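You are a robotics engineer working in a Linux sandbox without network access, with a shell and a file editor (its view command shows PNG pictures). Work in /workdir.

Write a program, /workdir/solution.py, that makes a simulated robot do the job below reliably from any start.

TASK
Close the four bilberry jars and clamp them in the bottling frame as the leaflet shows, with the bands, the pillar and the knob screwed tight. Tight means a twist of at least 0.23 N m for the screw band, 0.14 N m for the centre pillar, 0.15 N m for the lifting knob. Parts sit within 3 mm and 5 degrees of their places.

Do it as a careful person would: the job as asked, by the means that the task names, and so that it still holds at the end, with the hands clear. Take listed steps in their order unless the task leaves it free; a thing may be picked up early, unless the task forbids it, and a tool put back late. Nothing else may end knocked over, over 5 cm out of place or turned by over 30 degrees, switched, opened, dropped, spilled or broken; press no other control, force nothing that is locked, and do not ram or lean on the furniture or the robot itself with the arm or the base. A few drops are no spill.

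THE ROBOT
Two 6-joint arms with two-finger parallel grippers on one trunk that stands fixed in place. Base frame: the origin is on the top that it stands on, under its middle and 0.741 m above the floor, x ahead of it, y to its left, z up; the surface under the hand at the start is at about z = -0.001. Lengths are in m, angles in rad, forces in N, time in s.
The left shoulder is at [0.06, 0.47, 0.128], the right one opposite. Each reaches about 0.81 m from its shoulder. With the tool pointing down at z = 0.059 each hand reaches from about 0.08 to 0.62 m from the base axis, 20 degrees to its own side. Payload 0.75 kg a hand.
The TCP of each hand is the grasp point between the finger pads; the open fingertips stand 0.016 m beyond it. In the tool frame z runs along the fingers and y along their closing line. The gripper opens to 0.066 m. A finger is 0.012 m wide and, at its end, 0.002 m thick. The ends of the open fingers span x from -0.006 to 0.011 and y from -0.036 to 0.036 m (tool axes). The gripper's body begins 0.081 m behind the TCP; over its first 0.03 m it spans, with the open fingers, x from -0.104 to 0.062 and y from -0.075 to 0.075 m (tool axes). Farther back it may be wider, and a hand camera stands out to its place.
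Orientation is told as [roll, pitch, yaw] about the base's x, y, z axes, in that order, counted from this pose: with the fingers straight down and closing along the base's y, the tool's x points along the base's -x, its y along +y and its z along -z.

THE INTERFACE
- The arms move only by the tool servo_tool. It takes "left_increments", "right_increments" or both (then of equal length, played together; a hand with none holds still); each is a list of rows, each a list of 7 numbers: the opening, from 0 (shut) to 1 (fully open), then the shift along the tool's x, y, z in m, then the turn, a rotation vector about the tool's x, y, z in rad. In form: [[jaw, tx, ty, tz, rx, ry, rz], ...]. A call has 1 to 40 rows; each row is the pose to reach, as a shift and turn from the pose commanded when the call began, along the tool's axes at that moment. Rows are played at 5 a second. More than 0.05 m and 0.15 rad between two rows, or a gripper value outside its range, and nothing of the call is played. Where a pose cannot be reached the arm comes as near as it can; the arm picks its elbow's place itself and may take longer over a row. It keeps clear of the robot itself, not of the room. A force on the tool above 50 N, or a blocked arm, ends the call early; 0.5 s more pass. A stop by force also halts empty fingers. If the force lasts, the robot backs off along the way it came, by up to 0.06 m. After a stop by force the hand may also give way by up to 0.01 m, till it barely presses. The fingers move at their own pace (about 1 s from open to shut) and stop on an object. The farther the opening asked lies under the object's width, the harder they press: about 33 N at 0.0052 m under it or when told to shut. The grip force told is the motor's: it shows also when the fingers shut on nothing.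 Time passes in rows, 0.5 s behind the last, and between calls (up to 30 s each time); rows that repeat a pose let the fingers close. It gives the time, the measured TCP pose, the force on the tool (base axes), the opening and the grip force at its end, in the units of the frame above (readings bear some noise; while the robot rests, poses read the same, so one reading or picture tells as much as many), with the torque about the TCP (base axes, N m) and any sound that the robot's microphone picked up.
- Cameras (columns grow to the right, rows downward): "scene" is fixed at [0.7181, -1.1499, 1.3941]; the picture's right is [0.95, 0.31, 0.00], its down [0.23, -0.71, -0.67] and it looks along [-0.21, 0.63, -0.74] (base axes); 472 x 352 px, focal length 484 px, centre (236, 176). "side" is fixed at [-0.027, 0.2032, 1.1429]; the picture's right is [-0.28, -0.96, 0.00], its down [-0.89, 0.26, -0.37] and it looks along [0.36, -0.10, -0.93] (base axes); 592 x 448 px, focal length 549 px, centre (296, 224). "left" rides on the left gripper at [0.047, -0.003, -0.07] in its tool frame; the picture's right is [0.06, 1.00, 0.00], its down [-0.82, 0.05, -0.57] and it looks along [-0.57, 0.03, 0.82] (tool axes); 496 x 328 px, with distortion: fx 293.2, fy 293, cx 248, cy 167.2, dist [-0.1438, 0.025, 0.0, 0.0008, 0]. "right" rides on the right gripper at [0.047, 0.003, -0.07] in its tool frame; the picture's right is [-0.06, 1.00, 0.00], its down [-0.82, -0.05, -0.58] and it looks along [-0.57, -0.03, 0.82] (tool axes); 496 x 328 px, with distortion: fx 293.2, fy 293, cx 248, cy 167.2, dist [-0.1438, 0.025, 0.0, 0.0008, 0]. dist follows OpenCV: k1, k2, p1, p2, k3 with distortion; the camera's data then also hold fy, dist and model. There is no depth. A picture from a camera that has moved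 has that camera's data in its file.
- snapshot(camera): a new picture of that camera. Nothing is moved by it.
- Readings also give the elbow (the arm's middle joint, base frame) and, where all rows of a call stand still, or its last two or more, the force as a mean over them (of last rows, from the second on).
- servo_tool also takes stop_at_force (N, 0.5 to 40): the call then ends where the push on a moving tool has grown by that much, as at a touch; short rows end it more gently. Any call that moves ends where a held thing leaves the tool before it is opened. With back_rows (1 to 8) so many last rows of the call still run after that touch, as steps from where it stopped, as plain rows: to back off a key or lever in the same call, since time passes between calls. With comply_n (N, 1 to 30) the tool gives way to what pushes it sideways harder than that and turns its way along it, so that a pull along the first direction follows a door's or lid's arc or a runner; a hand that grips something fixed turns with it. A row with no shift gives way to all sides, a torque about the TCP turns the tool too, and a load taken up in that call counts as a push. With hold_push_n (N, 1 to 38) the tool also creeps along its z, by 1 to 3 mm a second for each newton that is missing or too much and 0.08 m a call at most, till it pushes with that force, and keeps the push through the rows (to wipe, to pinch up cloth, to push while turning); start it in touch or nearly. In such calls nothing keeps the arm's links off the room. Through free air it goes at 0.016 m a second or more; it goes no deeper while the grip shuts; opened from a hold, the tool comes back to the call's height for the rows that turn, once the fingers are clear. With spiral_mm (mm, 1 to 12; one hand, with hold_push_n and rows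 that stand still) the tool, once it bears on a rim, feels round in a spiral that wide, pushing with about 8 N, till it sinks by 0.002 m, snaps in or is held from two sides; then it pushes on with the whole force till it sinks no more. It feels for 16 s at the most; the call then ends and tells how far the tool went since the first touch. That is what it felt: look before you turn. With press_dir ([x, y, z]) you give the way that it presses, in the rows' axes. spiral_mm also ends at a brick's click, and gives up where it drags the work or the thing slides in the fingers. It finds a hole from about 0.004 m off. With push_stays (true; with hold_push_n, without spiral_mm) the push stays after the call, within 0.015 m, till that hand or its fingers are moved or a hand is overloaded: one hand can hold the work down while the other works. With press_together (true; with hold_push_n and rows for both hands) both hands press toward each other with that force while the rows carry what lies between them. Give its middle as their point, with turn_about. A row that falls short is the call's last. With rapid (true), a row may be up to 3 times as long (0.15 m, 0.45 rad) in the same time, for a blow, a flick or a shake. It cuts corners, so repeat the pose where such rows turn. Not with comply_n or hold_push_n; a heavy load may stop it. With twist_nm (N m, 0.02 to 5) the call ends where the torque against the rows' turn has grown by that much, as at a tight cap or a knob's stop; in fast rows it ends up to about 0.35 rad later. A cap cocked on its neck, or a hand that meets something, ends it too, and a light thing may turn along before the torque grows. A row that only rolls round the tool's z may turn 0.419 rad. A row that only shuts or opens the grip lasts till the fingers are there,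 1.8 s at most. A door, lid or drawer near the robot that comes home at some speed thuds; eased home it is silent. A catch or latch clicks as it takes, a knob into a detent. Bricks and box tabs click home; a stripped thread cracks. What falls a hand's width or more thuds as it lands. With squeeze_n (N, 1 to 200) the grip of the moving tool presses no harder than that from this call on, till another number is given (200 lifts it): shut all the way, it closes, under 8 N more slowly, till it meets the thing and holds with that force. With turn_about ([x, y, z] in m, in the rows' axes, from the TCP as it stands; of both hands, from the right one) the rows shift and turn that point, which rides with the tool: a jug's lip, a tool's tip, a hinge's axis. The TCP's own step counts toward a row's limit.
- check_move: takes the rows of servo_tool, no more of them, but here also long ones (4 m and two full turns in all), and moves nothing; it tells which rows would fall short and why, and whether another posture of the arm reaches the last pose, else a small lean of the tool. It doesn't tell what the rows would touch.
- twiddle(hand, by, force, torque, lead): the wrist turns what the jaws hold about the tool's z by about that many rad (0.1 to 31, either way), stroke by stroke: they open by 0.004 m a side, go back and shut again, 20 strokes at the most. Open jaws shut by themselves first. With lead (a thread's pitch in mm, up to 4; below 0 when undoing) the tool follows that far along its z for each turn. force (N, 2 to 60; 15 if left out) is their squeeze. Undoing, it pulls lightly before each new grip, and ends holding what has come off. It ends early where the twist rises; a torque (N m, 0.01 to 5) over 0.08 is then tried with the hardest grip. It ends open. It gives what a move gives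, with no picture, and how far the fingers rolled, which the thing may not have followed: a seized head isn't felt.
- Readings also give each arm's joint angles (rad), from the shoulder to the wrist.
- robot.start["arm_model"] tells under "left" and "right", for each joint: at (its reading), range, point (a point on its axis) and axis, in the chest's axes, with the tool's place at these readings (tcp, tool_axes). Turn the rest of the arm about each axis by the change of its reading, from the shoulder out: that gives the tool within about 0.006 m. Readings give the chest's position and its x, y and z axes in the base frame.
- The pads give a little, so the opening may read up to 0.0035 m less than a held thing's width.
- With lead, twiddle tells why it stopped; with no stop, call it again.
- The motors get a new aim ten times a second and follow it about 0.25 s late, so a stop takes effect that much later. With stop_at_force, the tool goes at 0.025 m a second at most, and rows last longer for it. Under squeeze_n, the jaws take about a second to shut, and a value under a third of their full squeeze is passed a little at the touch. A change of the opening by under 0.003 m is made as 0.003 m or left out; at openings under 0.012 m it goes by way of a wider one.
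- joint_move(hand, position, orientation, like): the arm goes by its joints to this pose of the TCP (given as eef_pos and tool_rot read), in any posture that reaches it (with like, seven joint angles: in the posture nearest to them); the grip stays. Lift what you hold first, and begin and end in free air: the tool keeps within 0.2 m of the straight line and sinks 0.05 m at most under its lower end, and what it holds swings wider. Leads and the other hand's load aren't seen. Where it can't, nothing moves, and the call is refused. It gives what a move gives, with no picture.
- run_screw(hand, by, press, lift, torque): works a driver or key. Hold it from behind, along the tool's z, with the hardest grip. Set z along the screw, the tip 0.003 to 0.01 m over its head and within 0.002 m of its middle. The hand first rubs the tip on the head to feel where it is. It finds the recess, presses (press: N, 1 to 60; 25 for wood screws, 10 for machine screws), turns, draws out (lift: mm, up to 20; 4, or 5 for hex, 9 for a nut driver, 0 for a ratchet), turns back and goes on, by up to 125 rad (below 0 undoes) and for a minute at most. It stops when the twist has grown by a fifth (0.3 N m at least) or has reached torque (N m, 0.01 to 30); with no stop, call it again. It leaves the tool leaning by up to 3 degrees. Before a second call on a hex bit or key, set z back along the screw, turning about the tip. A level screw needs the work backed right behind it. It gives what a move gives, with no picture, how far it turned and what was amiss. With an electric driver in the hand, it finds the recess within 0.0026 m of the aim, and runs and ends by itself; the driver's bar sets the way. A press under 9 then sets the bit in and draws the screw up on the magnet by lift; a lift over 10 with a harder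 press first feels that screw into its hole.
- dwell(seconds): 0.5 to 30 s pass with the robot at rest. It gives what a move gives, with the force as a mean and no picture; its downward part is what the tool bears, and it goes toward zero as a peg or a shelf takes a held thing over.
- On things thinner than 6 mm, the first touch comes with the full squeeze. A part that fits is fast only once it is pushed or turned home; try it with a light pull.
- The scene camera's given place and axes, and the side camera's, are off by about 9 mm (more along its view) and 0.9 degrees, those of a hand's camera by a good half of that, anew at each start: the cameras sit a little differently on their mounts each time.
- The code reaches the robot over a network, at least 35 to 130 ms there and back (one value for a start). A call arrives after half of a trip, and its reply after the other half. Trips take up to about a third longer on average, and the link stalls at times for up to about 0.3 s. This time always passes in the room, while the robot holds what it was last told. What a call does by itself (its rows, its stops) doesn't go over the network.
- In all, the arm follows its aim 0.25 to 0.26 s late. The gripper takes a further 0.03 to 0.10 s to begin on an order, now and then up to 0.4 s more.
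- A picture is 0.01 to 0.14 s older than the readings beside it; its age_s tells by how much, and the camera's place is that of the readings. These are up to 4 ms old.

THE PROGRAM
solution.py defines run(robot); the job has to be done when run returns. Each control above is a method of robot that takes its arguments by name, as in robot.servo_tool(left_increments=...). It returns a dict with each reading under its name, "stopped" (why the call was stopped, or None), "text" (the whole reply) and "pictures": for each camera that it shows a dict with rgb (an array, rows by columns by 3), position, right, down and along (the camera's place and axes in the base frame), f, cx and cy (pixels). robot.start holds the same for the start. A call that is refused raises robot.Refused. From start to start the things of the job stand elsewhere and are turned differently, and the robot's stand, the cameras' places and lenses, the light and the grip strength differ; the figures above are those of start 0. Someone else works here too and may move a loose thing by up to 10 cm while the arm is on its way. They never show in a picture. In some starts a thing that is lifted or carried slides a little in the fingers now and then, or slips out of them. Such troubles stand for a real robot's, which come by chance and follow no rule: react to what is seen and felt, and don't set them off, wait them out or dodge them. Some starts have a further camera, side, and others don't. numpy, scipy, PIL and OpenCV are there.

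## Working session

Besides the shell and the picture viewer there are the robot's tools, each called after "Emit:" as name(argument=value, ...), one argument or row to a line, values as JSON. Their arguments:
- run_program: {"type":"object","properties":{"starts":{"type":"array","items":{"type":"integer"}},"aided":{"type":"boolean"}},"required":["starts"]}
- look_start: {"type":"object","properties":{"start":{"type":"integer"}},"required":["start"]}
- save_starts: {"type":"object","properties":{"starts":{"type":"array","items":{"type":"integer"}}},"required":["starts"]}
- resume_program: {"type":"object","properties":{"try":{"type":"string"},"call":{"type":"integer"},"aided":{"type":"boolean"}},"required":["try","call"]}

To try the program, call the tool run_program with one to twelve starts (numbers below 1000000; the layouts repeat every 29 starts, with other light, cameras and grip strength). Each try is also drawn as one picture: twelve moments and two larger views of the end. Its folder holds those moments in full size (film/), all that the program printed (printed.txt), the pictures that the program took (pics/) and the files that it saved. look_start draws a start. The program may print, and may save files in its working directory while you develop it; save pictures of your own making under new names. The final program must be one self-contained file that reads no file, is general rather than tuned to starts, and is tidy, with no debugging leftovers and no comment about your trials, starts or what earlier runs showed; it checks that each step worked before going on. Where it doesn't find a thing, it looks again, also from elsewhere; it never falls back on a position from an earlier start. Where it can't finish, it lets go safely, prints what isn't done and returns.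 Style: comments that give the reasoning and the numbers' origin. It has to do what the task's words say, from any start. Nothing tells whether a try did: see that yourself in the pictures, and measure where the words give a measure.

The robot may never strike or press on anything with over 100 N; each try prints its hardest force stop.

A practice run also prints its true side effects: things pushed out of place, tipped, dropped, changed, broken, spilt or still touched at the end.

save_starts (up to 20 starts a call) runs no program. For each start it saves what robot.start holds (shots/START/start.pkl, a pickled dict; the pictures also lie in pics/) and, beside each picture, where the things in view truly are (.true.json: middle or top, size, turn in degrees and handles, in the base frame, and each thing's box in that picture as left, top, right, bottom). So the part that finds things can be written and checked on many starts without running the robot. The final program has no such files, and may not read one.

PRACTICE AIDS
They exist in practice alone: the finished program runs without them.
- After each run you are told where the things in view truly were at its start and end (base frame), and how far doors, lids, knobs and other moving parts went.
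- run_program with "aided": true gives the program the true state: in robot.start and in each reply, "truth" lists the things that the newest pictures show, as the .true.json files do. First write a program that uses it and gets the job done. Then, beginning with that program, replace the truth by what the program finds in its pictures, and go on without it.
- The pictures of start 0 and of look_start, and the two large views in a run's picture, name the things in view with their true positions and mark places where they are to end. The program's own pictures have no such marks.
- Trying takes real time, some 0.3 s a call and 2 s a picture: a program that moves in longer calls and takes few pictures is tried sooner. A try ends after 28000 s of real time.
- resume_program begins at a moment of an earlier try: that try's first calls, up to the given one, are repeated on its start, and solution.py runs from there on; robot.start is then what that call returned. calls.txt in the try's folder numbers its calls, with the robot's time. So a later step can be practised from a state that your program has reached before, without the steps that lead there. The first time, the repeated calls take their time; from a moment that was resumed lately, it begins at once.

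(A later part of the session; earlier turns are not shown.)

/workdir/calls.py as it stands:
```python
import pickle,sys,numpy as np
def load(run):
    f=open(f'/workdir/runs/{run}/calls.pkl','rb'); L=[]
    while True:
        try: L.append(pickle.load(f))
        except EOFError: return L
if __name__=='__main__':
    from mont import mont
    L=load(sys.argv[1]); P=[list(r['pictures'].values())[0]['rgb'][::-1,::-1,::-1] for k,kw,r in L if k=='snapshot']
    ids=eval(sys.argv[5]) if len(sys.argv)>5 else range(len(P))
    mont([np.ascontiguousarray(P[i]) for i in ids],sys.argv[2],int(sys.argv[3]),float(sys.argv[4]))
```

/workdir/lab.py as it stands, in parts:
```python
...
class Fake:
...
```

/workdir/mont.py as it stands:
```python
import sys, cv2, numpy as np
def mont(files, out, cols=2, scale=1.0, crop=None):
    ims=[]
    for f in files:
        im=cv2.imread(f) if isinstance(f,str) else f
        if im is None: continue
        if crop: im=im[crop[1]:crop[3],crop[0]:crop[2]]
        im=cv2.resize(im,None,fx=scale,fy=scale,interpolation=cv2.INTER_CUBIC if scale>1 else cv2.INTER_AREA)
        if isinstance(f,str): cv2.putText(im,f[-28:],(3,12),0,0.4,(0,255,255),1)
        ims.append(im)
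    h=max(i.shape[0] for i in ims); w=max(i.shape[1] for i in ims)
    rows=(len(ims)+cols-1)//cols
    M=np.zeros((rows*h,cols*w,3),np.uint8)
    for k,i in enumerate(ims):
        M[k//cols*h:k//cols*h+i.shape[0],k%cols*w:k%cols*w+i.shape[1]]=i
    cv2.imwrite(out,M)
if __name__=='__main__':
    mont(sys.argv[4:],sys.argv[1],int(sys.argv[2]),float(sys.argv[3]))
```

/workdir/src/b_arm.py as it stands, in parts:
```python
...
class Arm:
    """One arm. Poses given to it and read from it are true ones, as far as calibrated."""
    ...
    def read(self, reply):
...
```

Emit:
run_program(
  starts=[114,83,66,69,72,61,73,74,81,82,86,84],
  aided=true,
)

```text
start 114: the program ran to its end; ended at 2285 s after 1025 calls; force stops 0; side effects: none; picture: runs/043_start114/film.png
truly, at the start (base frame, m): bottling frame middle [0.189, 0.164, 0.022], turned -104.0 degrees; bilberry jar middle [0.205, 0.437, 0.039], turned -119.0 degrees; sealing ring middle [0.112, 0.0, 0.025], turned -101.0 degrees; glass disc middle [-0.045, 0.098, 0.005], turned -7.0 degrees; bilberry jar middle [0.025, 0.171, 0.039], turned 179.0 degrees; sealing ring middle [0.185, -0.014, 0.025], turned -101.0 degrees; glass disc middle [-0.106, 0.037, 0.005], turned -14.0 degrees; bilberry jar middle [-0.058, 0.244, 0.039], turned 3.0 degrees; sealing ring middle [0.257, -0.027, 0.025], turned -101.0 degrees; glass disc middle [0.096, -0.137, 0.005], turned 156.0 degrees; bilberry jar middle [0.428, 0.354, 0.039], turned 73.0 degrees; sealing ring middle [0.33, -0.041, 0.025], turned -101.0 degrees; glass disc middle [0.149, -0.311, 0.005], turned -15.0 degrees; keeper plate middle [0.326, 0.646, 0.01], turned 63.0 degrees; screw band middle [-0.021, -0.181, 0.009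], turned 77.0 degrees; screw band middle [0.15, -0.237, 0.009], turned 83.0 degrees
truly, at the end (base frame, m): bottling frame middle [0.189, 0.164, 0.022], turned -104.0 degrees; bilberry jar middle [0.256, 0.206, 0.046], turned -105.0 degrees; sealing ring middle [0.121, 0.123, 0.086], turned -151.0 degrees; glass disc middle [0.256, 0.206, 0.086], turned -108.0 degrees; bilberry jar middle [0.23, 0.097, 0.046], turned -105.0 degrees; sealing ring middle [0.256, 0.205, 0.086], turned -139.0 degrees; glass disc middle [0.148, 0.233, 0.086], turned -165.0 degrees; bilberry jar middle [0.148, 0.232, 0.046], turned -15.0 degrees; sealing ring middle [0.148, 0.232, 0.086], turned -149.0 degrees; glass disc middle [0.121, 0.123, 0.086], turned 156.0 degrees; bilberry jar middle [0.121, 0.123, 0.046], turned -15.0 degrees; sealing ring middle [0.23, 0.097, 0.086], turned 37.0 degrees; glass disc middle [0.23, 0.097, 0.086], turned 137.0 degrees; keeper plate middle [0.188, 0.165, 0.107], turned -74.0 degrees; screw band middle [0.256, 0.206, 0.085], turned 93.0 degrees; screw band middle [0.121, 0.123, 0.085], turned 118.0 degrees

start 83: the program ran to its end; ended at 2076 s after 1065 calls; force stops 0; side effects: none; picture: runs/043_start83/film.png
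truly, at the start (base frame, m): bottling frame middle [0.358, 0.054, 0.02], turned -90.0 degrees; bilberry jar middle [0.309, 0.239, 0.037], turned 173.0 degrees; sealing ring middle [0.294, -0.12, 0.023], turned -89.0 degrees; glass disc middle [0.148, -0.168, 0.003], turned 137.0 degrees; bilberry jar middle [0.152, 0.361, 0.037], turned 134.0 degrees; sealing ring middle [0.368, -0.118, 0.023], turned -89.0 degrees; glass disc middle [0.191, 0.004, 0.003], turned -137.0 degrees; bilberry jar middle [0.509, 0.14, 0.037], turned 115.0 degrees; sealing ring middle [0.442, -0.117, 0.023], turned -89.0 degrees; glass disc middle [0.673, -0.28, 0.003], turned 14.0 degrees; bilberry jar middle [0.445, 0.308, 0.037], turned -19.0 degrees; sealing ring middle [0.516, -0.115, 0.023], turned -89.0 degrees; glass disc middle [0.34, -0.228, 0.003], turned -70.0 degrees; keeper plate middle [0.439, 0.507, 0.008], turned -15.0 degrees; screw band middle [0.277, -0.397, 0.007], turned -72.0 degrees; screw band middle [0.503, -0.442, 0.007], turned -119.0 degrees
truly, at the end (base frame, m): bottling frame middle [0.356, 0.056, 0.02], turned -90.0 degrees; bilberry jar middle [0.411, 0.112, 0.044], turned 90.0 degrees; sealing ring middle [0.411, 0.113, 0.083], turned 75.0 degrees; glass disc middle [0.413, 0.0, 0.084], turned 99.0 degrees; bilberry jar middle [0.412, 0.0, 0.044], turned -90.0 degrees; sealing ring middle [0.412, 0.0, 0.083], turned -16.0 degrees; glass disc middle [0.411, 0.113, 0.084], turned -138.0 degrees; bilberry jar middle [0.301, 0.0, 0.044], turned 90.0 degrees; sealing ring middle [0.301, -0.001, 0.083], turned 0.0 degrees; glass disc middle [0.299, 0.111, 0.084], turned 58.0 degrees; bilberry jar middle [0.299, 0.112, 0.044], turned -90.0 degrees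; sealing ring middle [0.3, 0.112, 0.083], turned -133.0 degrees; glass disc middle [0.302, -0.001, 0.084], turned -56.0 degrees; keeper plate middle [0.356, 0.056, 0.105], turned -115.0 degrees; screw band middle [0.301, 0.0, 0.082], turned -32.0 degrees; screw band middle [0.411, 0.112, 0.082], turned -39.0 degrees

start 66: the program ran to its end; ended at 2344 s after 1121 calls; force stops 0; side effects: none; picture: runs/043_start66/film.png
truly, at the start (base frame, m): bottling frame middle [0.341, 0.078, 0.013], turned -89.0 degrees; bilberry jar middle [0.134, 0.31, 0.031], turned -153.0 degrees; sealing ring middle [0.327, -0.113, 0.016], turned -77.0 degrees; glass disc middle [0.221, -0.392, -0.003], turned -125.0 degrees; bilberry jar middle [0.241, 0.234, 0.031], turned -143.0 degrees; sealing ring middle [0.4, -0.096, 0.016], turned -77.0 degrees; glass disc middle [0.337, -0.232, -0.003], turned -156.0 degrees; bilberry jar middle [0.41, 0.349, 0.031], turned -127.0 degrees; sealing ring middle [0.472, -0.08, 0.016], turned -77.0 degrees; glass disc middle [0.45, -0.17, -0.003], turned -75.0 degrees; bilberry jar middle [0.232, 0.328, 0.031], turned 153.0 degrees; sealing ring middle [0.544, -0.064, 0.016], turned -77.0 degrees; glass disc middle [0.645, -0.073, -0.003], turned 134.0 degrees; keeper plate middle [0.306, 0.532, 0.001], turned 11.0 degrees; screw band middle [0.234, -0.298, 0.0], turned -47.0 degrees; screw band middle [0.419, -0.313, 0.0], turned -43.0 degrees
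truly, at the end (base frame, m): bottling frame middle [0.34, 0.079, 0.013], turned -89.0 degrees; bilberry jar middle [0.395, 0.136, 0.038], turned 180.0 degrees; sealing ring middle [0.395, 0.136, 0.077], turned 27.0 degrees; glass disc middle [0.284, 0.134, 0.078], turned -33.0 degrees; bilberry jar middle [0.283, 0.134, 0.038], turned 180.0 degrees; sealing ring middle [0.284, 0.134, 0.077], turned -33.0 degrees; glass disc middle [0.397, 0.024, 0.078], turned -144.0 degrees; bilberry jar middle [0.397, 0.023, 0.038], turned 180.0 degrees; sealing ring middle [0.285, 0.021, 0.077], turned 11.0 degrees; glass disc middle [0.285, 0.021, 0.078], turned -109.0 degrees; bilberry jar middle [0.285, 0.022, 0.038], turned 90.0 degrees; sealing ring middle [0.397, 0.023, 0.077], turned 177.0 degrees; glass disc middle [0.395, 0.136, 0.078], turned -133.0 degrees; keeper plate middle [0.34, 0.078, 0.099], turned -104.0 degrees; screw band middle [0.285, 0.022, 0.076], turned -40.0 degrees; screw band middle [0.283, 0.134, 0.076], turned 10.0 degrees

start 69: the program ran to its end; ended at 2062 s after 1045 calls; force stops 0; side effects: none; picture: runs/043_start69/film.png
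truly, at the start (base frame, m): bottling frame middle [0.313, 0.053, 0.014], turned -81.0 degrees; bilberry jar middle [0.102, 0.221, 0.032], turned 87.0 degrees; sealing ring middle [0.307, -0.106, 0.017], turned -78.0 degrees; glass disc middle [0.194, -0.302, -0.003], turned 144.0 degrees; bilberry jar middle [0.188, 0.288, 0.032], turned 173.0 degrees; sealing ring middle [0.379, -0.09, 0.017], turned -78.0 degrees; glass disc middle [0.408, -0.283, -0.003], turned 114.0 degrees; bilberry jar middle [0.206, 0.196, 0.032], turned 26.0 degrees; sealing ring middle [0.452, -0.075, 0.017], turned -78.0 degrees; glass disc middle [0.141, -0.068, -0.003], turned 175.0 degrees; bilberry jar middle [0.247, 0.394, 0.032], turned 111.0 degrees; sealing ring middle [0.524, -0.059, 0.017], turned -78.0 degrees; glass disc middle [0.322, -0.235, -0.003], turned -24.0 degrees; keeper plate middle [0.238, 0.579, 0.002], turned -88.0 degrees; screw band middle [0.47, -0.178, 0.001], turned 84.0 degrees; screw band middle [0.586, -0.227, 0.001], turned -76.0 degrees
truly, at the end (base frame, m): bottling frame middle [0.312, 0.054, 0.014], turned -81.0 degrees; bilberry jar middle [0.377, 0.008, 0.039], turned 99.0 degrees; sealing ring middle [0.248, 0.1, 0.078], turned -53.0 degrees; glass disc middle [0.266, -0.011, 0.079], turned 158.0 degrees; bilberry jar middle [0.266, -0.01, 0.039], turned -172.0 degrees; sealing ring middle [0.266, -0.01, 0.078], turned -172.0 degrees; glass disc middle [0.248, 0.1, 0.079], turned 155.0 degrees; bilberry jar middle [0.248, 0.1, 0.039], turned 99.0 degrees; sealing ring middle [0.376, 0.008, 0.078], turned -18.0 degrees; glass disc middle [0.358, 0.119, 0.079], turned -156.0 degrees; bilberry jar middle [0.358, 0.119, 0.039], turned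 9.0 degrees; sealing ring middle [0.359, 0.119, 0.078], turned 42.0 degrees; glass disc middle [0.377, 0.008, 0.079], turned 7.0 degrees; keeper plate middle [0.312, 0.053, 0.1], turned 167.0 degrees; screw band middle [0.248, 0.1, 0.077], turned 62.0 degrees; screw band middle [0.358, 0.119, 0.077], turned -9.0 degrees

start 72: the program ran to its end; ended at 2110 s after 1002 calls; force stops 0; side effects: none; picture: runs/043_start72/film.png
truly, at the start (base frame, m): bottling frame middle [0.357, 0.069, 0.02], turned -103.0 degrees; bilberry jar middle [0.29, 0.256, 0.038], turned 160.0 degrees; sealing ring middle [0.265, -0.063, 0.023], turned -103.0 degrees; glass disc middle [0.343, -0.17, 0.004], turned -137.0 degrees; bilberry jar middle [0.158, 0.071, 0.038], turned -95.0 degrees; sealing ring middle [0.337, -0.08, 0.023], turned -103.0 degrees; glass disc middle [0.297, -0.389, 0.004], turned 97.0 degrees; bilberry jar middle [0.525, 0.071, 0.038], turned 130.0 degrees; sealing ring middle [0.41, -0.096, 0.023], turned -103.0 degrees; glass disc middle [0.076, -0.093, 0.004], turned 71.0 degrees; bilberry jar middle [0.377, 0.246, 0.038], turned -165.0 degrees; sealing ring middle [0.482, -0.113, 0.023], turned -103.0 degrees; glass disc middle [0.577, -0.266, 0.004], turned -169.0 degrees; keeper plate middle [0.502, 0.377, 0.008], turned 169.0 degrees; screw band middle [0.162, -0.231, 0.007], turned -145.0 degrees; screw band middle [0.116, 0.0, 0.007], turned -1.0 degrees
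truly, at the end (base frame, m): bottling frame middle [0.358, 0.065, 0.02], turned -102.0 degrees; bilberry jar middle [0.316, 0.132, 0.045], turned 167.0 degrees; sealing ring middle [0.425, 0.107, 0.084], turned 16.0 degrees; glass disc middle [0.293, 0.022, 0.085], turned -136.0 degrees; bilberry jar middle [0.425, 0.108, 0.045], turned -13.0 degrees; sealing ring middle [0.401, -0.001, 0.084], turned -18.0 degrees; glass disc middle [0.402, -0.001, 0.085], turned 135.0 degrees; bilberry jar middle [0.401, -0.002, 0.045], turned 168.0 degrees; sealing ring middle [0.316, 0.131, 0.084], turned -19.0 degrees; glass disc middle [0.425, 0.108, 0.085], turned -149.0 degrees; bilberry jar middle [0.292, 0.022, 0.045], turned 77.0 degrees; sealing ring middle [0.292, 0.023, 0.084], turned -92.0 degrees; glass disc middle [0.317, 0.132, 0.085], turned -130.0 degrees; keeper plate middle [0.359, 0.066, 0.106], turned 167.0 degrees; screw band middle [0.292, 0.022, 0.083], turned -153.0 degrees; screw band middle [0.316, 0.132, 0.083], turned -72.0 degrees

start 61: the program ran to its end; ended at 1920 s after 934 calls; force stops 0; side effects: none; picture: runs/043_start61/film.png
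truly, at the start (base frame, m): bottling frame middle [0.335, -0.011, 0.02], turned -80.0 degrees; bilberry jar middle [0.488, 0.127, 0.037], turned 119.0 degrees; sealing ring middle [0.299, -0.171, 0.023], turned -85.0 degrees; glass disc middle [0.255, -0.293, 0.003], turned 96.0 degrees; bilberry jar middle [0.242, 0.157, 0.037], turned -122.0 degrees; sealing ring middle [0.372, -0.164, 0.023], turned -85.0 degrees; glass disc middle [0.617, -0.392, 0.003], turned -39.0 degrees; bilberry jar middle [0.193, 0.251, 0.037], turned 6.0 degrees; sealing ring middle [0.446, -0.158, 0.023], turned -85.0 degrees; glass disc middle [0.347, -0.399, 0.003], turned 118.0 degrees; bilberry jar middle [0.392, 0.298, 0.037], turned -22.0 degrees; sealing ring middle [0.52, -0.152, 0.023], turned -85.0 degrees; glass disc middle [0.505, -0.053, 0.003], turned 34.0 degrees; keeper plate middle [0.269, 0.506, 0.008], turned -171.0 degrees; screw band middle [0.44, -0.312, 0.007], turned 63.0 degrees; screw band middle [0.253, -0.427, 0.007], turned -73.0 degrees
truly, at the end (base frame, m): bottling frame middle [0.335, -0.008, 0.02], turned -79.0 degrees; bilberry jar middle [0.4, -0.053, 0.044], turned 100.0 degrees; sealing ring middle [0.29, -0.073, 0.084], turned -44.0 degrees; glass disc middle [0.291, -0.073, 0.084], turned 113.0 degrees; bilberry jar middle [0.29, -0.073, 0.044], turned -171.0 degrees; sealing ring middle [0.4, -0.053, 0.084], turned -10.0 degrees; glass disc middle [0.269, 0.036, 0.084], turned 20.0 degrees; bilberry jar middle [0.38, 0.057, 0.044], turned 10.0 degrees; sealing ring middle [0.269, 0.037, 0.084], turned -15.0 degrees; glass disc middle [0.4, -0.053, 0.084], turned 147.0 degrees; bilberry jar middle [0.269, 0.037, 0.044], turned 9.0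 degrees; sealing ring middle [0.38, 0.057, 0.084], turned -158.0 degrees; glass disc middle [0.38, 0.057, 0.084], turned 9.0 degrees; keeper plate middle [0.335, -0.009, 0.105], turned 97.0 degrees; screw band middle [0.4, -0.053, 0.083], turned 83.0 degrees; screw band middle [0.269, 0.037, 0.083], turned -39.0 degrees

start 73: the program ran to its end; ended at 1475 s after 729 calls; force stops 0; side effects: none; picture: runs/043_start73/film.png
truly, at the start (base frame, m): bottling frame middle [0.365, 0.107, 0.021], turned -86.0 degrees; bilberry jar middle [0.158, 0.12, 0.039], turned 123.0 degrees; sealing ring middle [0.316, -0.062, 0.024], turned -90.0 degrees; glass disc middle [0.531, 0.142, 0.004], turned -40.0 degrees; bilberry jar middle [0.269, 0.319, 0.039], turned 117.0 degrees; sealing ring middle [0.39, -0.062, 0.024], turned -90.0 degrees; glass disc middle [0.222, -0.059, 0.004], turned -86.0 degrees; bilberry jar middle [0.163, 0.364, 0.039], turned -171.0 degrees; sealing ring middle [0.464, -0.062, 0.024], turned -90.0 degrees; glass disc middle [0.214, 0.035, 0.004], turned 113.0 degrees; bilberry jar middle [0.432, 0.301, 0.039], turned -171.0 degrees; sealing ring middle [0.538, -0.062, 0.024], turned -90.0 degrees; glass disc middle [0.468, -0.236, 0.004], turned -3.0 degrees; keeper plate middle [0.463, 0.505, 0.009], turned 55.0 degrees; screw band middle [0.288, -0.315, 0.008], turned -60.0 degrees; screw band middle [0.215, -0.153, 0.008], turned -46.0 degrees
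truly, at the end (base frame, m): bottling frame middle [0.365, 0.107, 0.021], turned -86.0 degrees; bilberry jar middle [0.425, 0.055, 0.046], turned 94.0 degrees; sealing ring middle [0.305, 0.159, 0.085], turned 44.0 degrees; glass disc middle [0.312, 0.049, 0.085], turned -56.0 degrees; bilberry jar middle [0.312, 0.048, 0.046], turned 92.0 degrees; sealing ring middle [0.418, 0.167, 0.085], turned 57.0 degrees; glass disc middle [0.417, 0.168, 0.086], turned -86.0 degrees; bilberry jar middle [0.305, 0.159, 0.046], turned -177.0 degrees; sealing ring middle [0.134, 0.154, 0.0], turned 90.0 degrees; glass disc middle [0.425, 0.055, 0.086], turned 83.0 degrees; bilberry jar middle [0.418, 0.167, 0.046], turned -176.0 degrees; sealing ring middle [0.425, 0.054, 0.085], turned -175.0 degrees; glass disc middle [0.305, 0.16, 0.086], turned 105.0 degrees; keeper plate middle [0.463, 0.505, 0.009], turned 55.0 degrees; screw band middle [0.312, 0.048, 0.083], turned -99.0 degrees; screw band middle [0.215, -0.153, 0.008], turned -46.0 degrees

start 74: the program ran to its end; ended at 2007 s after 957 calls; force stops 0; side effects: none; picture: runs/043_start74/film.png
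truly, at the start (base frame, m): bottling frame middle [0.331, 0.116, 0.02], turned -109.0 degrees; bilberry jar middle [0.18, 0.315, 0.037], turned 4.0 degrees; sealing ring middle [0.265, -0.053, 0.023], turned -97.0 degrees; glass disc middle [0.601, -0.288, 0.003], turned -53.0 degrees; bilberry jar middle [0.29, 0.379, 0.037], turned 1.0 degrees; sealing ring middle [0.339, -0.062, 0.023], turned -97.0 degrees; glass disc middle [0.135, -0.052, 0.003], turned 36.0 degrees; bilberry jar middle [0.558, 0.307, 0.037], turned 73.0 degrees; sealing ring middle [0.412, -0.071, 0.023], turned -97.0 degrees; glass disc middle [0.348, -0.155, 0.003], turned -108.0 degrees; bilberry jar middle [0.529, 0.119, 0.037], turned -93.0 degrees; sealing ring middle [0.486, -0.081, 0.023], turned -97.0 degrees; glass disc middle [0.41, -0.238, 0.003], turned 63.0 degrees; keeper plate middle [0.496, 0.504, 0.008], turned 73.0 degrees; screw band middle [0.286, -0.29, 0.007], turned -86.0 degrees; screw band middle [0.217, -0.15, 0.007], turned 121.0 degrees
truly, at the end (base frame, m): bottling frame middle [0.33, 0.117, 0.02], turned -110.0 degrees; bilberry jar middle [0.258, 0.083, 0.044], turned 70.0 degrees; sealing ring middle [0.296, 0.188, 0.084], turned 21.0 degrees; glass disc middle [0.364, 0.045, 0.084], turned -9.0 degrees; bilberry jar middle [0.296, 0.188, 0.044], turned -20.0 degrees; sealing ring middle [0.402, 0.15, 0.084], turned 52.0 degrees; glass disc middle [0.296, 0.188, 0.085], turned 52.0 degrees; bilberry jar middle [0.402, 0.151, 0.044], turned -20.0 degrees; sealing ring middle [0.258, 0.083, 0.084], turned 20.0 degrees; glass disc middle [0.402, 0.151, 0.084], turned -58.0 degrees; bilberry jar middle [0.364, 0.046, 0.044], turned -20.0 degrees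; sealing ring middle [0.364, 0.045, 0.084], turned -129.0 degrees; glass disc middle [0.257, 0.083, 0.084], turned 102.0 degrees; keeper plate middle [0.33, 0.117, 0.105], turned 52.0 degrees; screw band middle [0.296, 0.188, 0.083], turned -39.0 degrees; screw band middle [0.258, 0.083, 0.083], turned 142.0 degrees

start 81: the program ran to its end; ended at 2376 s after 1190 calls; force stops 0; side effects: none; picture: runs/043_start81/film.png
truly, at the start (base frame, m): bottling frame middle [0.371, 0.008, 0.023], turned -98.0 degrees; bilberry jar middle [0.418, 0.173, 0.041], turned -47.0 degrees; sealing ring middle [0.285, -0.13, 0.026], turned -99.0 degrees; glass disc middle [0.375, -0.24, 0.006], turned -97.0 degrees; bilberry jar middle [0.299, 0.332, 0.041], turned 128.0 degrees; sealing ring middle [0.358, -0.141, 0.026], turned -99.0 degrees; glass disc middle [0.176, 0.07, 0.006], turned 6.0 degrees; bilberry jar middle [0.324, 0.196, 0.041], turned -95.0 degrees; sealing ring middle [0.431, -0.152, 0.026], turned -99.0 degrees; glass disc middle [0.638, -0.252, 0.006], turned 139.0 degrees; bilberry jar middle [0.417, 0.289, 0.041], turned -147.0 degrees; sealing ring middle [0.504, -0.164, 0.026], turned -99.0 degrees; glass disc middle [0.126, -0.238, 0.006], turned -140.0 degrees; keeper plate middle [0.334, 0.517, 0.011], turned -44.0 degrees; screw band middle [0.557, -0.371, 0.01], turned 179.0 degrees; screw band middle [0.465, -0.329, 0.01], turned 93.0 degrees
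truly, at the end (base frame, m): bottling frame middle [0.371, 0.009, 0.023], turned -98.0 degrees; bilberry jar middle [0.434, 0.056, 0.048], turned -10.0 degrees; sealing ring middle [0.434, 0.056, 0.087], turned -132.0 degrees; glass disc middle [0.308, -0.039, 0.088], turned -98.0 degrees; bilberry jar middle [0.307, -0.039, 0.048], turned 80.0 degrees; sealing ring middle [0.307, -0.039, 0.087], turned -26.0 degrees; glass disc middle [0.434, 0.056, 0.088], turned 33.0 degrees; bilberry jar middle [0.418, -0.055, 0.048], turned 170.0 degrees; sealing ring middle [0.418, -0.055, 0.087], turned -13.0 degrees; glass disc middle [0.324, 0.071, 0.088], turned 34.0 degrees; bilberry jar middle [0.323, 0.072, 0.048], turned 170.0 degrees; sealing ring middle [0.323, 0.072, 0.087], turned -27.0 degrees; glass disc middle [0.419, -0.055, 0.088], turned -171.0 degrees; keeper plate middle [0.371, 0.009, 0.109], turned -149.0 degrees; screw band middle [0.323, 0.072, 0.086], turned 136.0 degrees; screw band middle [0.418, -0.055, 0.086], turned 115.0 degrees

start 82: the program ran to its end; ended at 2116 s after 983 calls; force stops 0; side effects: none; picture: runs/043_start82/film.png
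truly, at the start (base frame, m): bottling frame middle [0.221, 0.136, 0.013], turned 177.0 degrees; bilberry jar middle [0.412, 0.13, 0.031], turned 118.0 degrees; sealing ring middle [0.24, -0.066, 0.016], turned -98.0 degrees; glass disc middle [0.25, -0.181, -0.003], turned 55.0 degrees; bilberry jar middle [0.541, 0.205, 0.031], turned 78.0 degrees; sealing ring middle [0.314, -0.076, 0.016], turned -98.0 degrees; glass disc middle [0.293, -0.323, -0.003], turned 37.0 degrees; bilberry jar middle [0.33, 0.279, 0.031], turned 163.0 degrees; sealing ring middle [0.387, -0.085, 0.016], turned -98.0 degrees; glass disc middle [0.117, -0.043, -0.003], turned -65.0 degrees; bilberry jar middle [0.546, 0.347, 0.031], turned 23.0 degrees; sealing ring middle [0.46, -0.095, 0.016], turned -98.0 degrees; glass disc middle [0.527, -0.175, -0.003], turned -79.0 degrees; keeper plate middle [0.359, 0.607, 0.001], turned -131.0 degrees; screw band middle [0.426, -0.246, 0.0], turned 174.0 degrees; screw band middle [0.108, -0.202, 0.0], turned -1.0 degrees
truly, at the end (base frame, m): bottling frame middle [0.215, 0.143, 0.013], turned 175.0 degrees; bilberry jar middle [0.164, 0.203, 0.038], turned 85.0 degrees; sealing ring middle [0.164, 0.203, 0.077], turned -128.0 degrees; glass disc middle [0.275, 0.195, 0.078], turned 58.0 degrees; bilberry jar middle [0.155, 0.091, 0.038], turned 174.0 degrees; sealing ring middle [0.275, 0.194, 0.077], turned -64.0 degrees; glass disc middle [0.155, 0.091, 0.078], turned 79.0 degrees; bilberry jar middle [0.266, 0.082, 0.038], turned 174.0 degrees; sealing ring middle [0.155, 0.091, 0.077], turned -72.0 degrees; glass disc middle [0.164, 0.203, 0.078], turned 8.0 degrees; bilberry jar middle [0.275, 0.194, 0.038], turned -96.0 degrees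; sealing ring middle [0.267, 0.082, 0.077], turned -36.0 degrees; glass disc middle [0.266, 0.082, 0.078], turned -51.0 degrees; keeper plate middle [0.214, 0.143, 0.099], turned 123.0 degrees; screw band middle [0.164, 0.203, 0.076], turned -117.0 degrees; screw band middle [0.155, 0.091, 0.076], turned -10.0 degrees

start 86: the program ran to its end; ended at 2192 s after 1041 calls; force stops 0; side effects: none; picture: runs/043_start86/film.png
truly, at the start (base frame, m): bottling frame middle [0.363, 0.138, 0.017], turned 159.0 degrees; bilberry jar middle [0.423, 0.294, 0.035], turned -10.0 degrees; sealing ring middle [0.28, -0.028, 0.02], turned -101.0 degrees; glass disc middle [0.367, -0.149, 0.0], turned -7.0 degrees; bilberry jar middle [0.223, 0.319, 0.035], turned 164.0 degrees; sealing ring middle [0.353, -0.042, 0.02], turned -101.0 degrees; glass disc middle [0.108, -0.003, 0.0], turned 79.0 degrees; bilberry jar middle [0.532, 0.153, 0.035], turned 2.0 degrees; sealing ring middle [0.426, -0.056, 0.02], turned -101.0 degrees; glass disc middle [0.174, -0.272, 0.0], turned -131.0 degrees; bilberry jar middle [0.536, 0.394, 0.035], turned 9.0 degrees; sealing ring middle [0.498, -0.069, 0.02], turned -101.0 degrees; glass disc middle [0.312, -0.314, 0.0], turned -76.0 degrees; keeper plate middle [0.375, 0.48, 0.005], turned 141.0 degrees; screw band middle [0.278, -0.145, 0.004], turned 86.0 degrees; screw band middle [0.595, -0.292, 0.004], turned 165.0 degrees
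truly, at the end (base frame, m): bottling frame middle [0.363, 0.138, 0.017], turned 159.0 degrees; bilberry jar middle [0.332, 0.211, 0.042], turned -21.0 degrees; sealing ring middle [0.331, 0.211, 0.081], turned -141.0 degrees; glass disc middle [0.331, 0.211, 0.082], turned 79.0 degrees; bilberry jar middle [0.291, 0.106, 0.042], turned 158.0 degrees; sealing ring middle [0.436, 0.17, 0.081], turned 34.0 degrees; glass disc middle [0.435, 0.17, 0.082], turned -84.0 degrees; bilberry jar middle [0.395, 0.065, 0.042], turned 68.0 degrees; sealing ring middle [0.395, 0.066, 0.081], turned 30.0 degrees; glass disc middle [0.395, 0.065, 0.082], turned 3.0 degrees; bilberry jar middle [0.435, 0.17, 0.042], turned -21.0 degrees; sealing ring middle [0.291, 0.106, 0.081], turned -175.0 degrees; glass disc middle [0.291, 0.105, 0.082], turned -30.0 degrees; keeper plate middle [0.364, 0.138, 0.103], turned 125.0 degrees; screw band middle [0.395, 0.065, 0.08], turned 123.0 degrees; screw band middle [0.435, 0.17, 0.08], turned -111.0 degrees

start 84: the program ran to its end; ended at 2143 s after 1046 calls; force stops 0; side effects: none; picture: runs/043_start84/film.png
truly, at the start (base frame, m): bottling frame middle [0.39, 0.033, 0.021], turned -97.0 degrees; bilberry jar middle [0.197, 0.359, 0.038], turned -70.0 degrees; sealing ring middle [0.297, -0.14, 0.024], turned -87.0 degrees; glass disc middle [0.163, -0.336, 0.004], turned -143.0 degrees; bilberry jar middle [0.45, 0.225, 0.038], turned -116.0 degrees; sealing ring middle [0.371, -0.135, 0.024], turned -87.0 degrees; glass disc middle [0.079, -0.166, 0.004], turned -47.0 degrees; bilberry jar middle [0.145, 0.234, 0.038], turned -150.0 degrees; sealing ring middle [0.445, -0.131, 0.024],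 turned -87.0 degrees; glass disc middle [0.508, -0.218, 0.004], turned 86.0 degrees; bilberry jar middle [0.316, 0.216, 0.038], turned 113.0 degrees; sealing ring middle [0.519, -0.127, 0.024], turned -87.0 degrees; glass disc middle [0.228, -0.252, 0.004], turned 93.0 degrees; keeper plate middle [0.393, 0.438, 0.009], turned -64.0 degrees; screw band middle [0.165, -0.166, 0.008], turned 13.0 degrees; screw band middle [0.575, -0.289, 0.008], turned 82.0 degrees
truly, at the end (base frame, m): bottling frame middle [0.386, 0.036, 0.021], turned -96.0 degrees; bilberry jar middle [0.435, -0.025, 0.045], turned 84.0 degrees; sealing ring middle [0.447, 0.087, 0.085], turned 24.0 degrees; glass disc middle [0.324, -0.015, 0.085], turned -127.0 degrees; bilberry jar middle [0.447, 0.086, 0.045], turned -95.0 degrees; sealing ring middle [0.335, 0.098, 0.085], turned 19.0 degrees; glass disc middle [0.447, 0.087, 0.085], turned -8.0 degrees; bilberry jar middle [0.324, -0.014, 0.045], turned 175.0 degrees; sealing ring middle [0.324, -0.014, 0.085], turned -11.0 degrees; glass disc middle [0.335, 0.098, 0.085], turned 103.0 degrees; bilberry jar middle [0.335, 0.098, 0.045], turned 84.0 degrees; sealing ring middle [0.435, -0.025, 0.085], turned 153.0 degrees; glass disc middle [0.435, -0.025, 0.085], turned 96.0 degrees; keeper plate middle [0.385, 0.036, 0.106], turned -140.0 degrees; screw band middle [0.324, -0.014, 0.084], turned -6.0 degrees; screw band middle [0.447, 0.086, 0.084], turned 23.0 degrees
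```

```bash
cd /workdir; ./lr 043
```

```text
114 ? ? J J J J R R R wedged358 R D D D D Bs Bs B Bs I P K DONE 1023
61 [51 jar is not where it was] ? Js J Js J R R R R D D D D B B B B I P K DONE 932
66 Js J J J R [269 ring sits askew] R R R D D D [556 disc sits askew] D B Bs B Bs I P K DONE 1119
69 J [82 jar is not where it was] ? J J J R R R [348 fingers did not close properly on ring] R D D D D B B B Bss I Ps K DONE 1043
72 J J J J R R R wedged358 R D D D D B Bs B B I P Ks DONE 1000
73 ? J J J J [186 fingers did not close properly on ring] R R R [363 fingers did not close properly on ring] R D D [501 disc sits askew] D Ds B B [723 band is not where it was] FATAL 724 <run_path>.Trouble: the screw band is not where it was
74 Jss J J J R R R R D D D D B B B B I P K DONE 955
81 J J J J R wedged259 R wedged314 R R D D D [515 disc sits askew] D B Bs Bss Bs Is P Ks DONE 1188
82 J J J [141 jar needs another grip] [164 jar does not go in] ? J R R R R D D D D B B Bs Bs I P K DONE 981
83 ? J [88 jar is not where it was] ? Js J J R R R R D D D D B B B Bs I P K DONE 1063
84 [51 jar needs another grip] J J J J wedged193 R R R R D D D D B Bs B [794 band does not go in] ? B I P K DONE 1044
86 J Js J J R R [293 fingers did not close properly on ring] R R D D D D Bs B B B I P Ks DONE 1039
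```

```bash
cd /workdir && grep -E "PUT seal" runs/043_start73/log.txt | cut -c1-100;  awk '$1>=355 && $1<=425' runs/043_start73/log.txt | grep -vE "centre|lower" | sed 's/  */ /g' | cut -c1-170;  awk '$1>=690' runs/043_start73/log.txt | grep -vE "centre|lower|tight|stroke" | sed 's/  */ /g' | cut -c1-170 | tail -42
```

```text
243   PUT sealing ring | TRUE off 1 top 1 tilt 0 fr -86 [365. 107.]
297   PUT sealing ring | TRUE off 0 top 1 tilt 0 fr -86 [365. 107.]
354   PUT sealing ring | TRUE off 0 top 1 tilt 0 fr -86 [365. 107.]
422   PUT sealing ring | TRUE off 1 top 1 tilt 0 fr -86 [365. 107.]
357 SEE 57 take sealing ring sup 1.00 seen 1.00 d [ 0.42 1.31 -0.17] [0. 0. 0.]
359 SEE 58 take sealing ring sup 0.96 seen 1.00 d [-0.07 -0.11 0.85] [0. 0. 0.]
363 shut [-2.01 -0.59 2.08] [-4. -3. -0.] 0.0472 6.8
363 TROUBLE the fingers did not close properly on the sealing ring
367 SAVED
367 ===== sealing ring right lean 0.2 cost 28.02 [536.84 -68.82 22.68] [134. -10. -0.23]
369 SEE 59 take sealing ring sup 1.00 seen 1.00 d [ 1.4 -4. -0.37] [0. 0. 0.]
371 SEE 60 take sealing ring sup 0.97 seen 1.00 d [-0. 0.23 0.52] [0. 0. 0.]
377 shut [-1.06 0.56 1.24] [ 0. 1. -3.] 0.0449 0
385 pose [-1.41 -1.03 13.61] tilt [ 1. 25.] F [ 0. -3. 4.] w 0.0449
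385 pose [-1.41 -1.03 13.61] tilt [ 1. 25.] F [ 0. -3. 4.] w 0.0449
388 SEE 61 shed sealing ring sup 1.00 seen 1.00 d [ 2.49 -7.33 0.49] [-4.16 0.59 -0.82]
392 ===== sealing ring left lean 0.1 cost 1.117 [137.37 -16.98 -0.23] [423.23 51.62 85.14]
395 SEE 62 take sealing ring sup 0.86 seen 1.00 d [2.47 1.1 0.21] [0. 0. 0.]
397 SEE 63 take sealing ring sup 0.86 seen 0.76 d [ 0.87 -0.11 -0.33] [0. 0. 0.]
405 shut [-0.88 0.37 -0.9 ] [ 0. 1. -0.] 0.0043 16.5
408 SEE 64 held sealing ring sup 0.89 seen 0.58 d [ 0.46 0.28 -0.71] [17.14 32.1 -0. ]
408 SEE 65 frame bottling frame sup 0.91 seen 0.12 d [-1.56 0.03 -0.1 ] [ 0.01 -0.15 1.25]
408 SEE 66 target jar sup 0.73 seen 0.72 d [-0.17 0.21 0.16] [0. 0. 0.]
416 pose [ 0.14 -1.96 1.89] tilt [-20. -35.] F [-6. 7. 2.] w 0.0043
417 pose [ 0.47 -0.9 1.62] tilt [-21. -38.] F [ 2. -4. 8.] w 0.0043
421 ex -1.5
422 SEE 67 frame bottling frame sup 0.93 seen 0.17 d [ 0.75 0.13 -0.62] [-0.37 -0.47 2.39]
422 SEE 68 set sealing ring sup 0.92 seen 1.00 d [-0.16 -0.08 1.14] [ 1.53 11.6 0.32]
422 RESULT sealing ring [ 0.27 -0.18 -1.11] tilt 0.7 sup 0.92 | TRUE off 1 top 1 tilt 0 fr -86 [365. 107.]
422 PUT sealing ring | TRUE off 1 top 1 tilt 0 fr -86 [365. 107.]
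422 SAVED
422 ===== glass disc left lean 0.05 cost 0.9149 [220.17 -61.27 7.77] [418.36 163.39 90.34]
424 SEE 69 take glass disc sup 0.65 seen 1.00 d [1.77 1.35 0.22] [0. 0. 0.]
723 TROUBLE the screw band is not where it was
724 REFUSED servo_tool row 1 steps farther than a row can; nothing moved
724 FATAL Traceback (most recent call last):
 File "solution.py", line 1857, in assemble
 self.fit(*next_pair(scene, self.arms, shape))
 ~~~~~~~~^^^^^^^^^^^^^^^^^^^^^^^^^^^^^^^^^^^^^
 File "solution.py", line 1823, in fit
 self.take(part, leg)
 ~~~~~~~~~^^^^^^^^^^^
 File "solution.py", line 1697, in take
 axes = self.locate(arm, part, axes, 0.002, 0.05)
 File "solution.py", line 1683, in locate
 raise self.scene.lose(part, "is not where it was")
<run_path>.Trouble: the screw band is not where it was
During handling of the above exception, another exception occurred:
Traceback (most recent call last):
 File "solution.py", line 1966, in work
 job.assemble(shape)
 ~~~~~~~~~~~~^^^^^^^
 File "solution.py", line 1863, in assemble
 self.free_hand()
 ~~~~~~~~~~~~~~^^
 File "solution.py", line 1844, in free_hand
 let_go(arm)
 ~~~~~~^^^^^
 File "solution.py", line 1489, in let_go
 arm.poise()
 ~~~~~~~~~^^
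 File "solution.py", line 382, in poise
 return self.play([self.links.pose(rest + change) for change in [*changes, changes[-1]]])
 ~~~~~~~~~^^^^^^^^^^^^^^^^^^^^^^^^^^^^^^^^^^^^^^^^^^^^^^^^^^^^^^^^^^^^^^^^^^^^^^^^
 File "solution.py", line 313, in play
 reply = self.robot.servo_tool(**{f"{self.name}_increments": rows}, **options)
 File "solution.py", line 1907, in f
 try: r=getattr(s._r,k)(**kw)
 ~~~~~~~~~~~~~~~^^^^^^
Refused: row 1 steps farther than a row can; nothing moved
```

```bash
cd /workdir && awk '$1>=485 && $1<=530' runs/043_start73/log.txt | grep -vE "centre|lower|frame" | sed 's/  */ /g' | cut -c1-150 | head -30;  awk '$1+0>=700 && $1+0<=723' runs/043_start73/log.txt | grep -vE "tight|stroke" | sed 's/  */ /g' | cut -c1-220 | tail -22; for s in 66 81; do grep -B6 -A22 "disc sits askew" runs/043_start$s/log.txt | grep -E "RESULT|shut|held" | sed 's/  */ /g' | cut -c1-120; done
```

```text
485 shut [ 0.62 -0.53 -0.42] [-4. -3. -1.] 0.0445 13
488 SEE 85 held glass disc sup 0.81 seen 0.82 d [-0.7 -0.03 -0.72] [ 7.15 -3.7 0. ]
488 SEE 87 target sealing ring sup 0.59 seen 0.56 d [1.45 0.87 1.13] [0. 0. 0.]
494 pose [-0.89 -0.21 1.21] tilt [7. 1.] F [-6. -9. 2.] w 0.0445
494 pose [-0.89 -0.21 1.21] tilt [7. 1.] F [-6. -9. 2.] w 0.0445
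498 ex -2.3
499 SEE 89 set glass disc sup 0.83 seen 1.00 d [ 0.57 -0.53 2.47] [-17.62 52.58 3.63]
499 RESULT glass disc [ 0.4 -0.34 -2.54] tilt 3.2 sup 0.83 | TRUE off 0 top 6 tilt 0 fr -86 [365. 107.]
501 SEE 91 set glass disc sup 0.84 seen 1.00 d [ 1.78 -0.11 -0.81] [ 0.2 -52.77 -0.29]
501 RESULT glass disc [-0.85 -1.71 0.45] tilt 3.0 sup 0.84 | TRUE off 0 top 6 tilt 0 fr -86 [365. 107.]
501 TROUBLE the glass disc sits askew
501 SAVED
501 ===== glass disc left lean 0 cost 0.4705 [310.74 41.54 90.52] [134. 158. 7.77]
504 SEE 92 take glass disc sup 0.74 seen 1.00 d [ 5.88 -1.23 -0.75] [0. 0. 0.]
506 SEE 93 take glass disc sup 0.68 seen 1.00 d [ 0.07 -0.09 0.66] [0. 0. 0.]
512 shut [ 1.08 -0.28 3.17] [ 0. -1. 2.] 0.0449 16.2
518 pose [1.4 0.34 2.66] tilt [-8. 31.] F [-1. 4. 6.] w 0.0449
518 pose [1.4 0.34 2.66] tilt [-8. 31.] F [-1. 4. 6.] w 0.0449
522 ===== glass disc left lean 0 cost 0.06915 [134. 158. 7.77] [306.66 156.69 89.96]
524 SEE 94 take glass disc sup 0.84 seen 1.00 d [-1.44 0.52 -0.37] [0. 0. 0.]
526 SEE 95 take glass disc sup 0.95 seen 1.00 d [-1.04 0.11 0.62] [0. 0. 0.]
708 [servo_tool] stopped in row 10 (left hand): the torque grew by the amount asked | STOP
713 SCREWED screw band 12.72 0.4293 -0.05909
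717 ex -0.3
717 PUT screw band | TRUE ? fr -86 [365. 107.]
717 SAVED
717 ===== screw band right lean 0.7 cost 16.13 [ 717.78 -193.51 15.77] [206. -34. 15.77]
721 SEE 124 take screw band sup 0.93 seen 1.00 d [-0.37 -2.28 1.78] [0. 0. 0.]
723 SEE 125 take screw band sup 0.14 seen 1.00 d [ 5.78 -3.17 -1. ] [0. 0. 0.]
723 TROUBLE the screw band is not where it was
554 RESULT glass disc [ 2.07 -0.35 0.58] tilt 4.5 sup 0.57 | TRUE off 2 top 16 tilt 15 fr -89 [341. 78.]
556 RESULT glass disc [ 0.2 -1.22 0.04] tilt 6.5 sup 0.50 | TRUE off 2 top 16 tilt 15 fr -89 [341. 78.]
565 shut [ 0.49 -0.28 -0.62] [0. 1. 1.] 0.0447 14.6
585 shut [ 0.7 0.09 -0.5 ] [-0. 2. 0.] 0.0447 13.6
588 SEE 112 held glass disc sup 0.86 seen 0.78 d [ 0.39 -0.03 -0.52] [ -2.25 -27.04 0. ]
513 RESULT glass disc [-0.35 1.02 -0.13] tilt 5.6 sup 0.97 | TRUE off 1 top 11 tilt 6 fr -98 [371. 8.]
515 RESULT glass disc [ 0.07 0.49 -0.07] tilt 6.1 sup 0.89 | TRUE off 1 top 11 tilt 6 fr -98 [371. 8.]
525 shut [-0.73 -0.32 -0.12] [ 0. -0. 2.] 0.0451 13.2
546 shut [-0.02 -0.19 1.2 ] [ 2. -3. 0.] 0.0445 12.8
```

```bash
cd /workdir && for s in 66 81; do grep -B24 "disc sits askew" runs/043_start$s/log.txt | grep -vE "RESULT|frame|set" | sed 's/  */ /g' | cut -c1-120; done; cat > /tmp/a.py <<'E'
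from lab import *
np.set_printoptions(precision=3)
L=load('043_start73'); a=Arm(Fake(L[0][2]),'right')
for i in range(718,724):
    k,kw,r=L[i]
    if 'left_eef_pos' not in r: continue
    a.read(r); print(i,k,list(kw)[0][:5],a.tcp,a.angles,r['time'])
E
python3 - < /tmp/a.py; python3 mont.py /tmp/m.png 3 0.6 runs/043_start73/seen/{124,125}.jpg runs/043_start66/seen/10[2346].jpg
```

```text
533 centre [-0.72 0.52]
534 lower 5.345 1.018 0.5936
536 shut [-0.52 -1.17 -1.57] [0. 1. 0.] 0.0442 13.6
539 SEE 101 held glass disc sup 0.66 seen 0.86 d [-1.26 -0.02 0.39] [20.58 5.39 0. ]
539 SEE 103 target sealing ring sup 0.00 seen 0.00 d [0. 0. 0.] [0. 0. 0.]
541 centre [ 0.67 -0.99]
542 centre [-0.27 -1.28]
543 centre [ 0.96 -0.01]
544 centre [-0.53 0.2 ]
545 lower 9 3.457 0
546 lower 3.457 1.755 0
547 lower 2.5 0.2394 0.008865
548 lower 2.5 0.04947 0.7554
549 lower 2.5 -0.1762 2.534
549 pose [0.74 0.8 3.62] tilt [ 8. -11.] F [ -6. -12. 2.] w 0.0442
549 pose [0.74 0.8 3.62] tilt [ 8. -11.] F [ -6. -12. 2.] w 0.0442
553 ex -0.2
556 TROUBLE the glass disc sits askew
491 SEE 92 take glass disc sup 0.92 seen 1.00 d [-0.21 0.27 -0.01] [0. 0. 0.]
493 SEE 93 take glass disc sup 0.95 seen 1.00 d [ 0.02 -0.1 -0.52] [0. 0. 0.]
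494 centre [-2.24 -0.58]
495 centre [-0.93 0.39]
496 centre [-0.72 -0.63]
497 lower 8.208 3.985 0.02695
498 lower 3.985 -2.813 0
500 shut [ 0.64 -0.13 2.23] [ 1. 0. -0.] 0.0442 13.3
503 SEE 94 held glass disc sup 0.90 seen 0.82 d [-0.02 0.01 -0.1 ] [7.64 3.46 0. ]
503 SEE 96 target sealing ring sup 0.50 seen 0.44 d [-0.39 -0.98 -0.33] [0. 0. 0.]
505 centre [ 0.38 -0.41]
506 centre [ 0.06 -0.11]
507 lower 7.613 1.817 1.563
508 lower 2.5 1.518 3.311
508 pose [ 0.12 -0.25 7.33] tilt [ -3. -12.] F [ -5. -12. 2.] w 0.0442
508 pose [ 0.12 -0.25 7.33] tilt [ -3. -12.] F [ -5. -12. 2.] w 0.0442
512 ex 1.5
515 TROUBLE the glass disc sits askew
718 joint_move hand [ 0.269 -0.467  0.301] [-0.002 -0.23   1.549  0.014  1.883 -0.084] 1444.6
719 servo_tool left_ [ 0.269 -0.467  0.301] [-0.002 -0.23   1.549  0.014  1.883 -0.084] 1451.6
720 servo_tool right [ 0.639 -0.205  0.135] [ 0.461  0.767  1.019 -0.171  0.641  0.22 ] 1456.9
722 servo_tool right [ 0.719 -0.185  0.042] [ 0.431  1.238  0.455 -0.126  0.737  0.154] 1462.5
```

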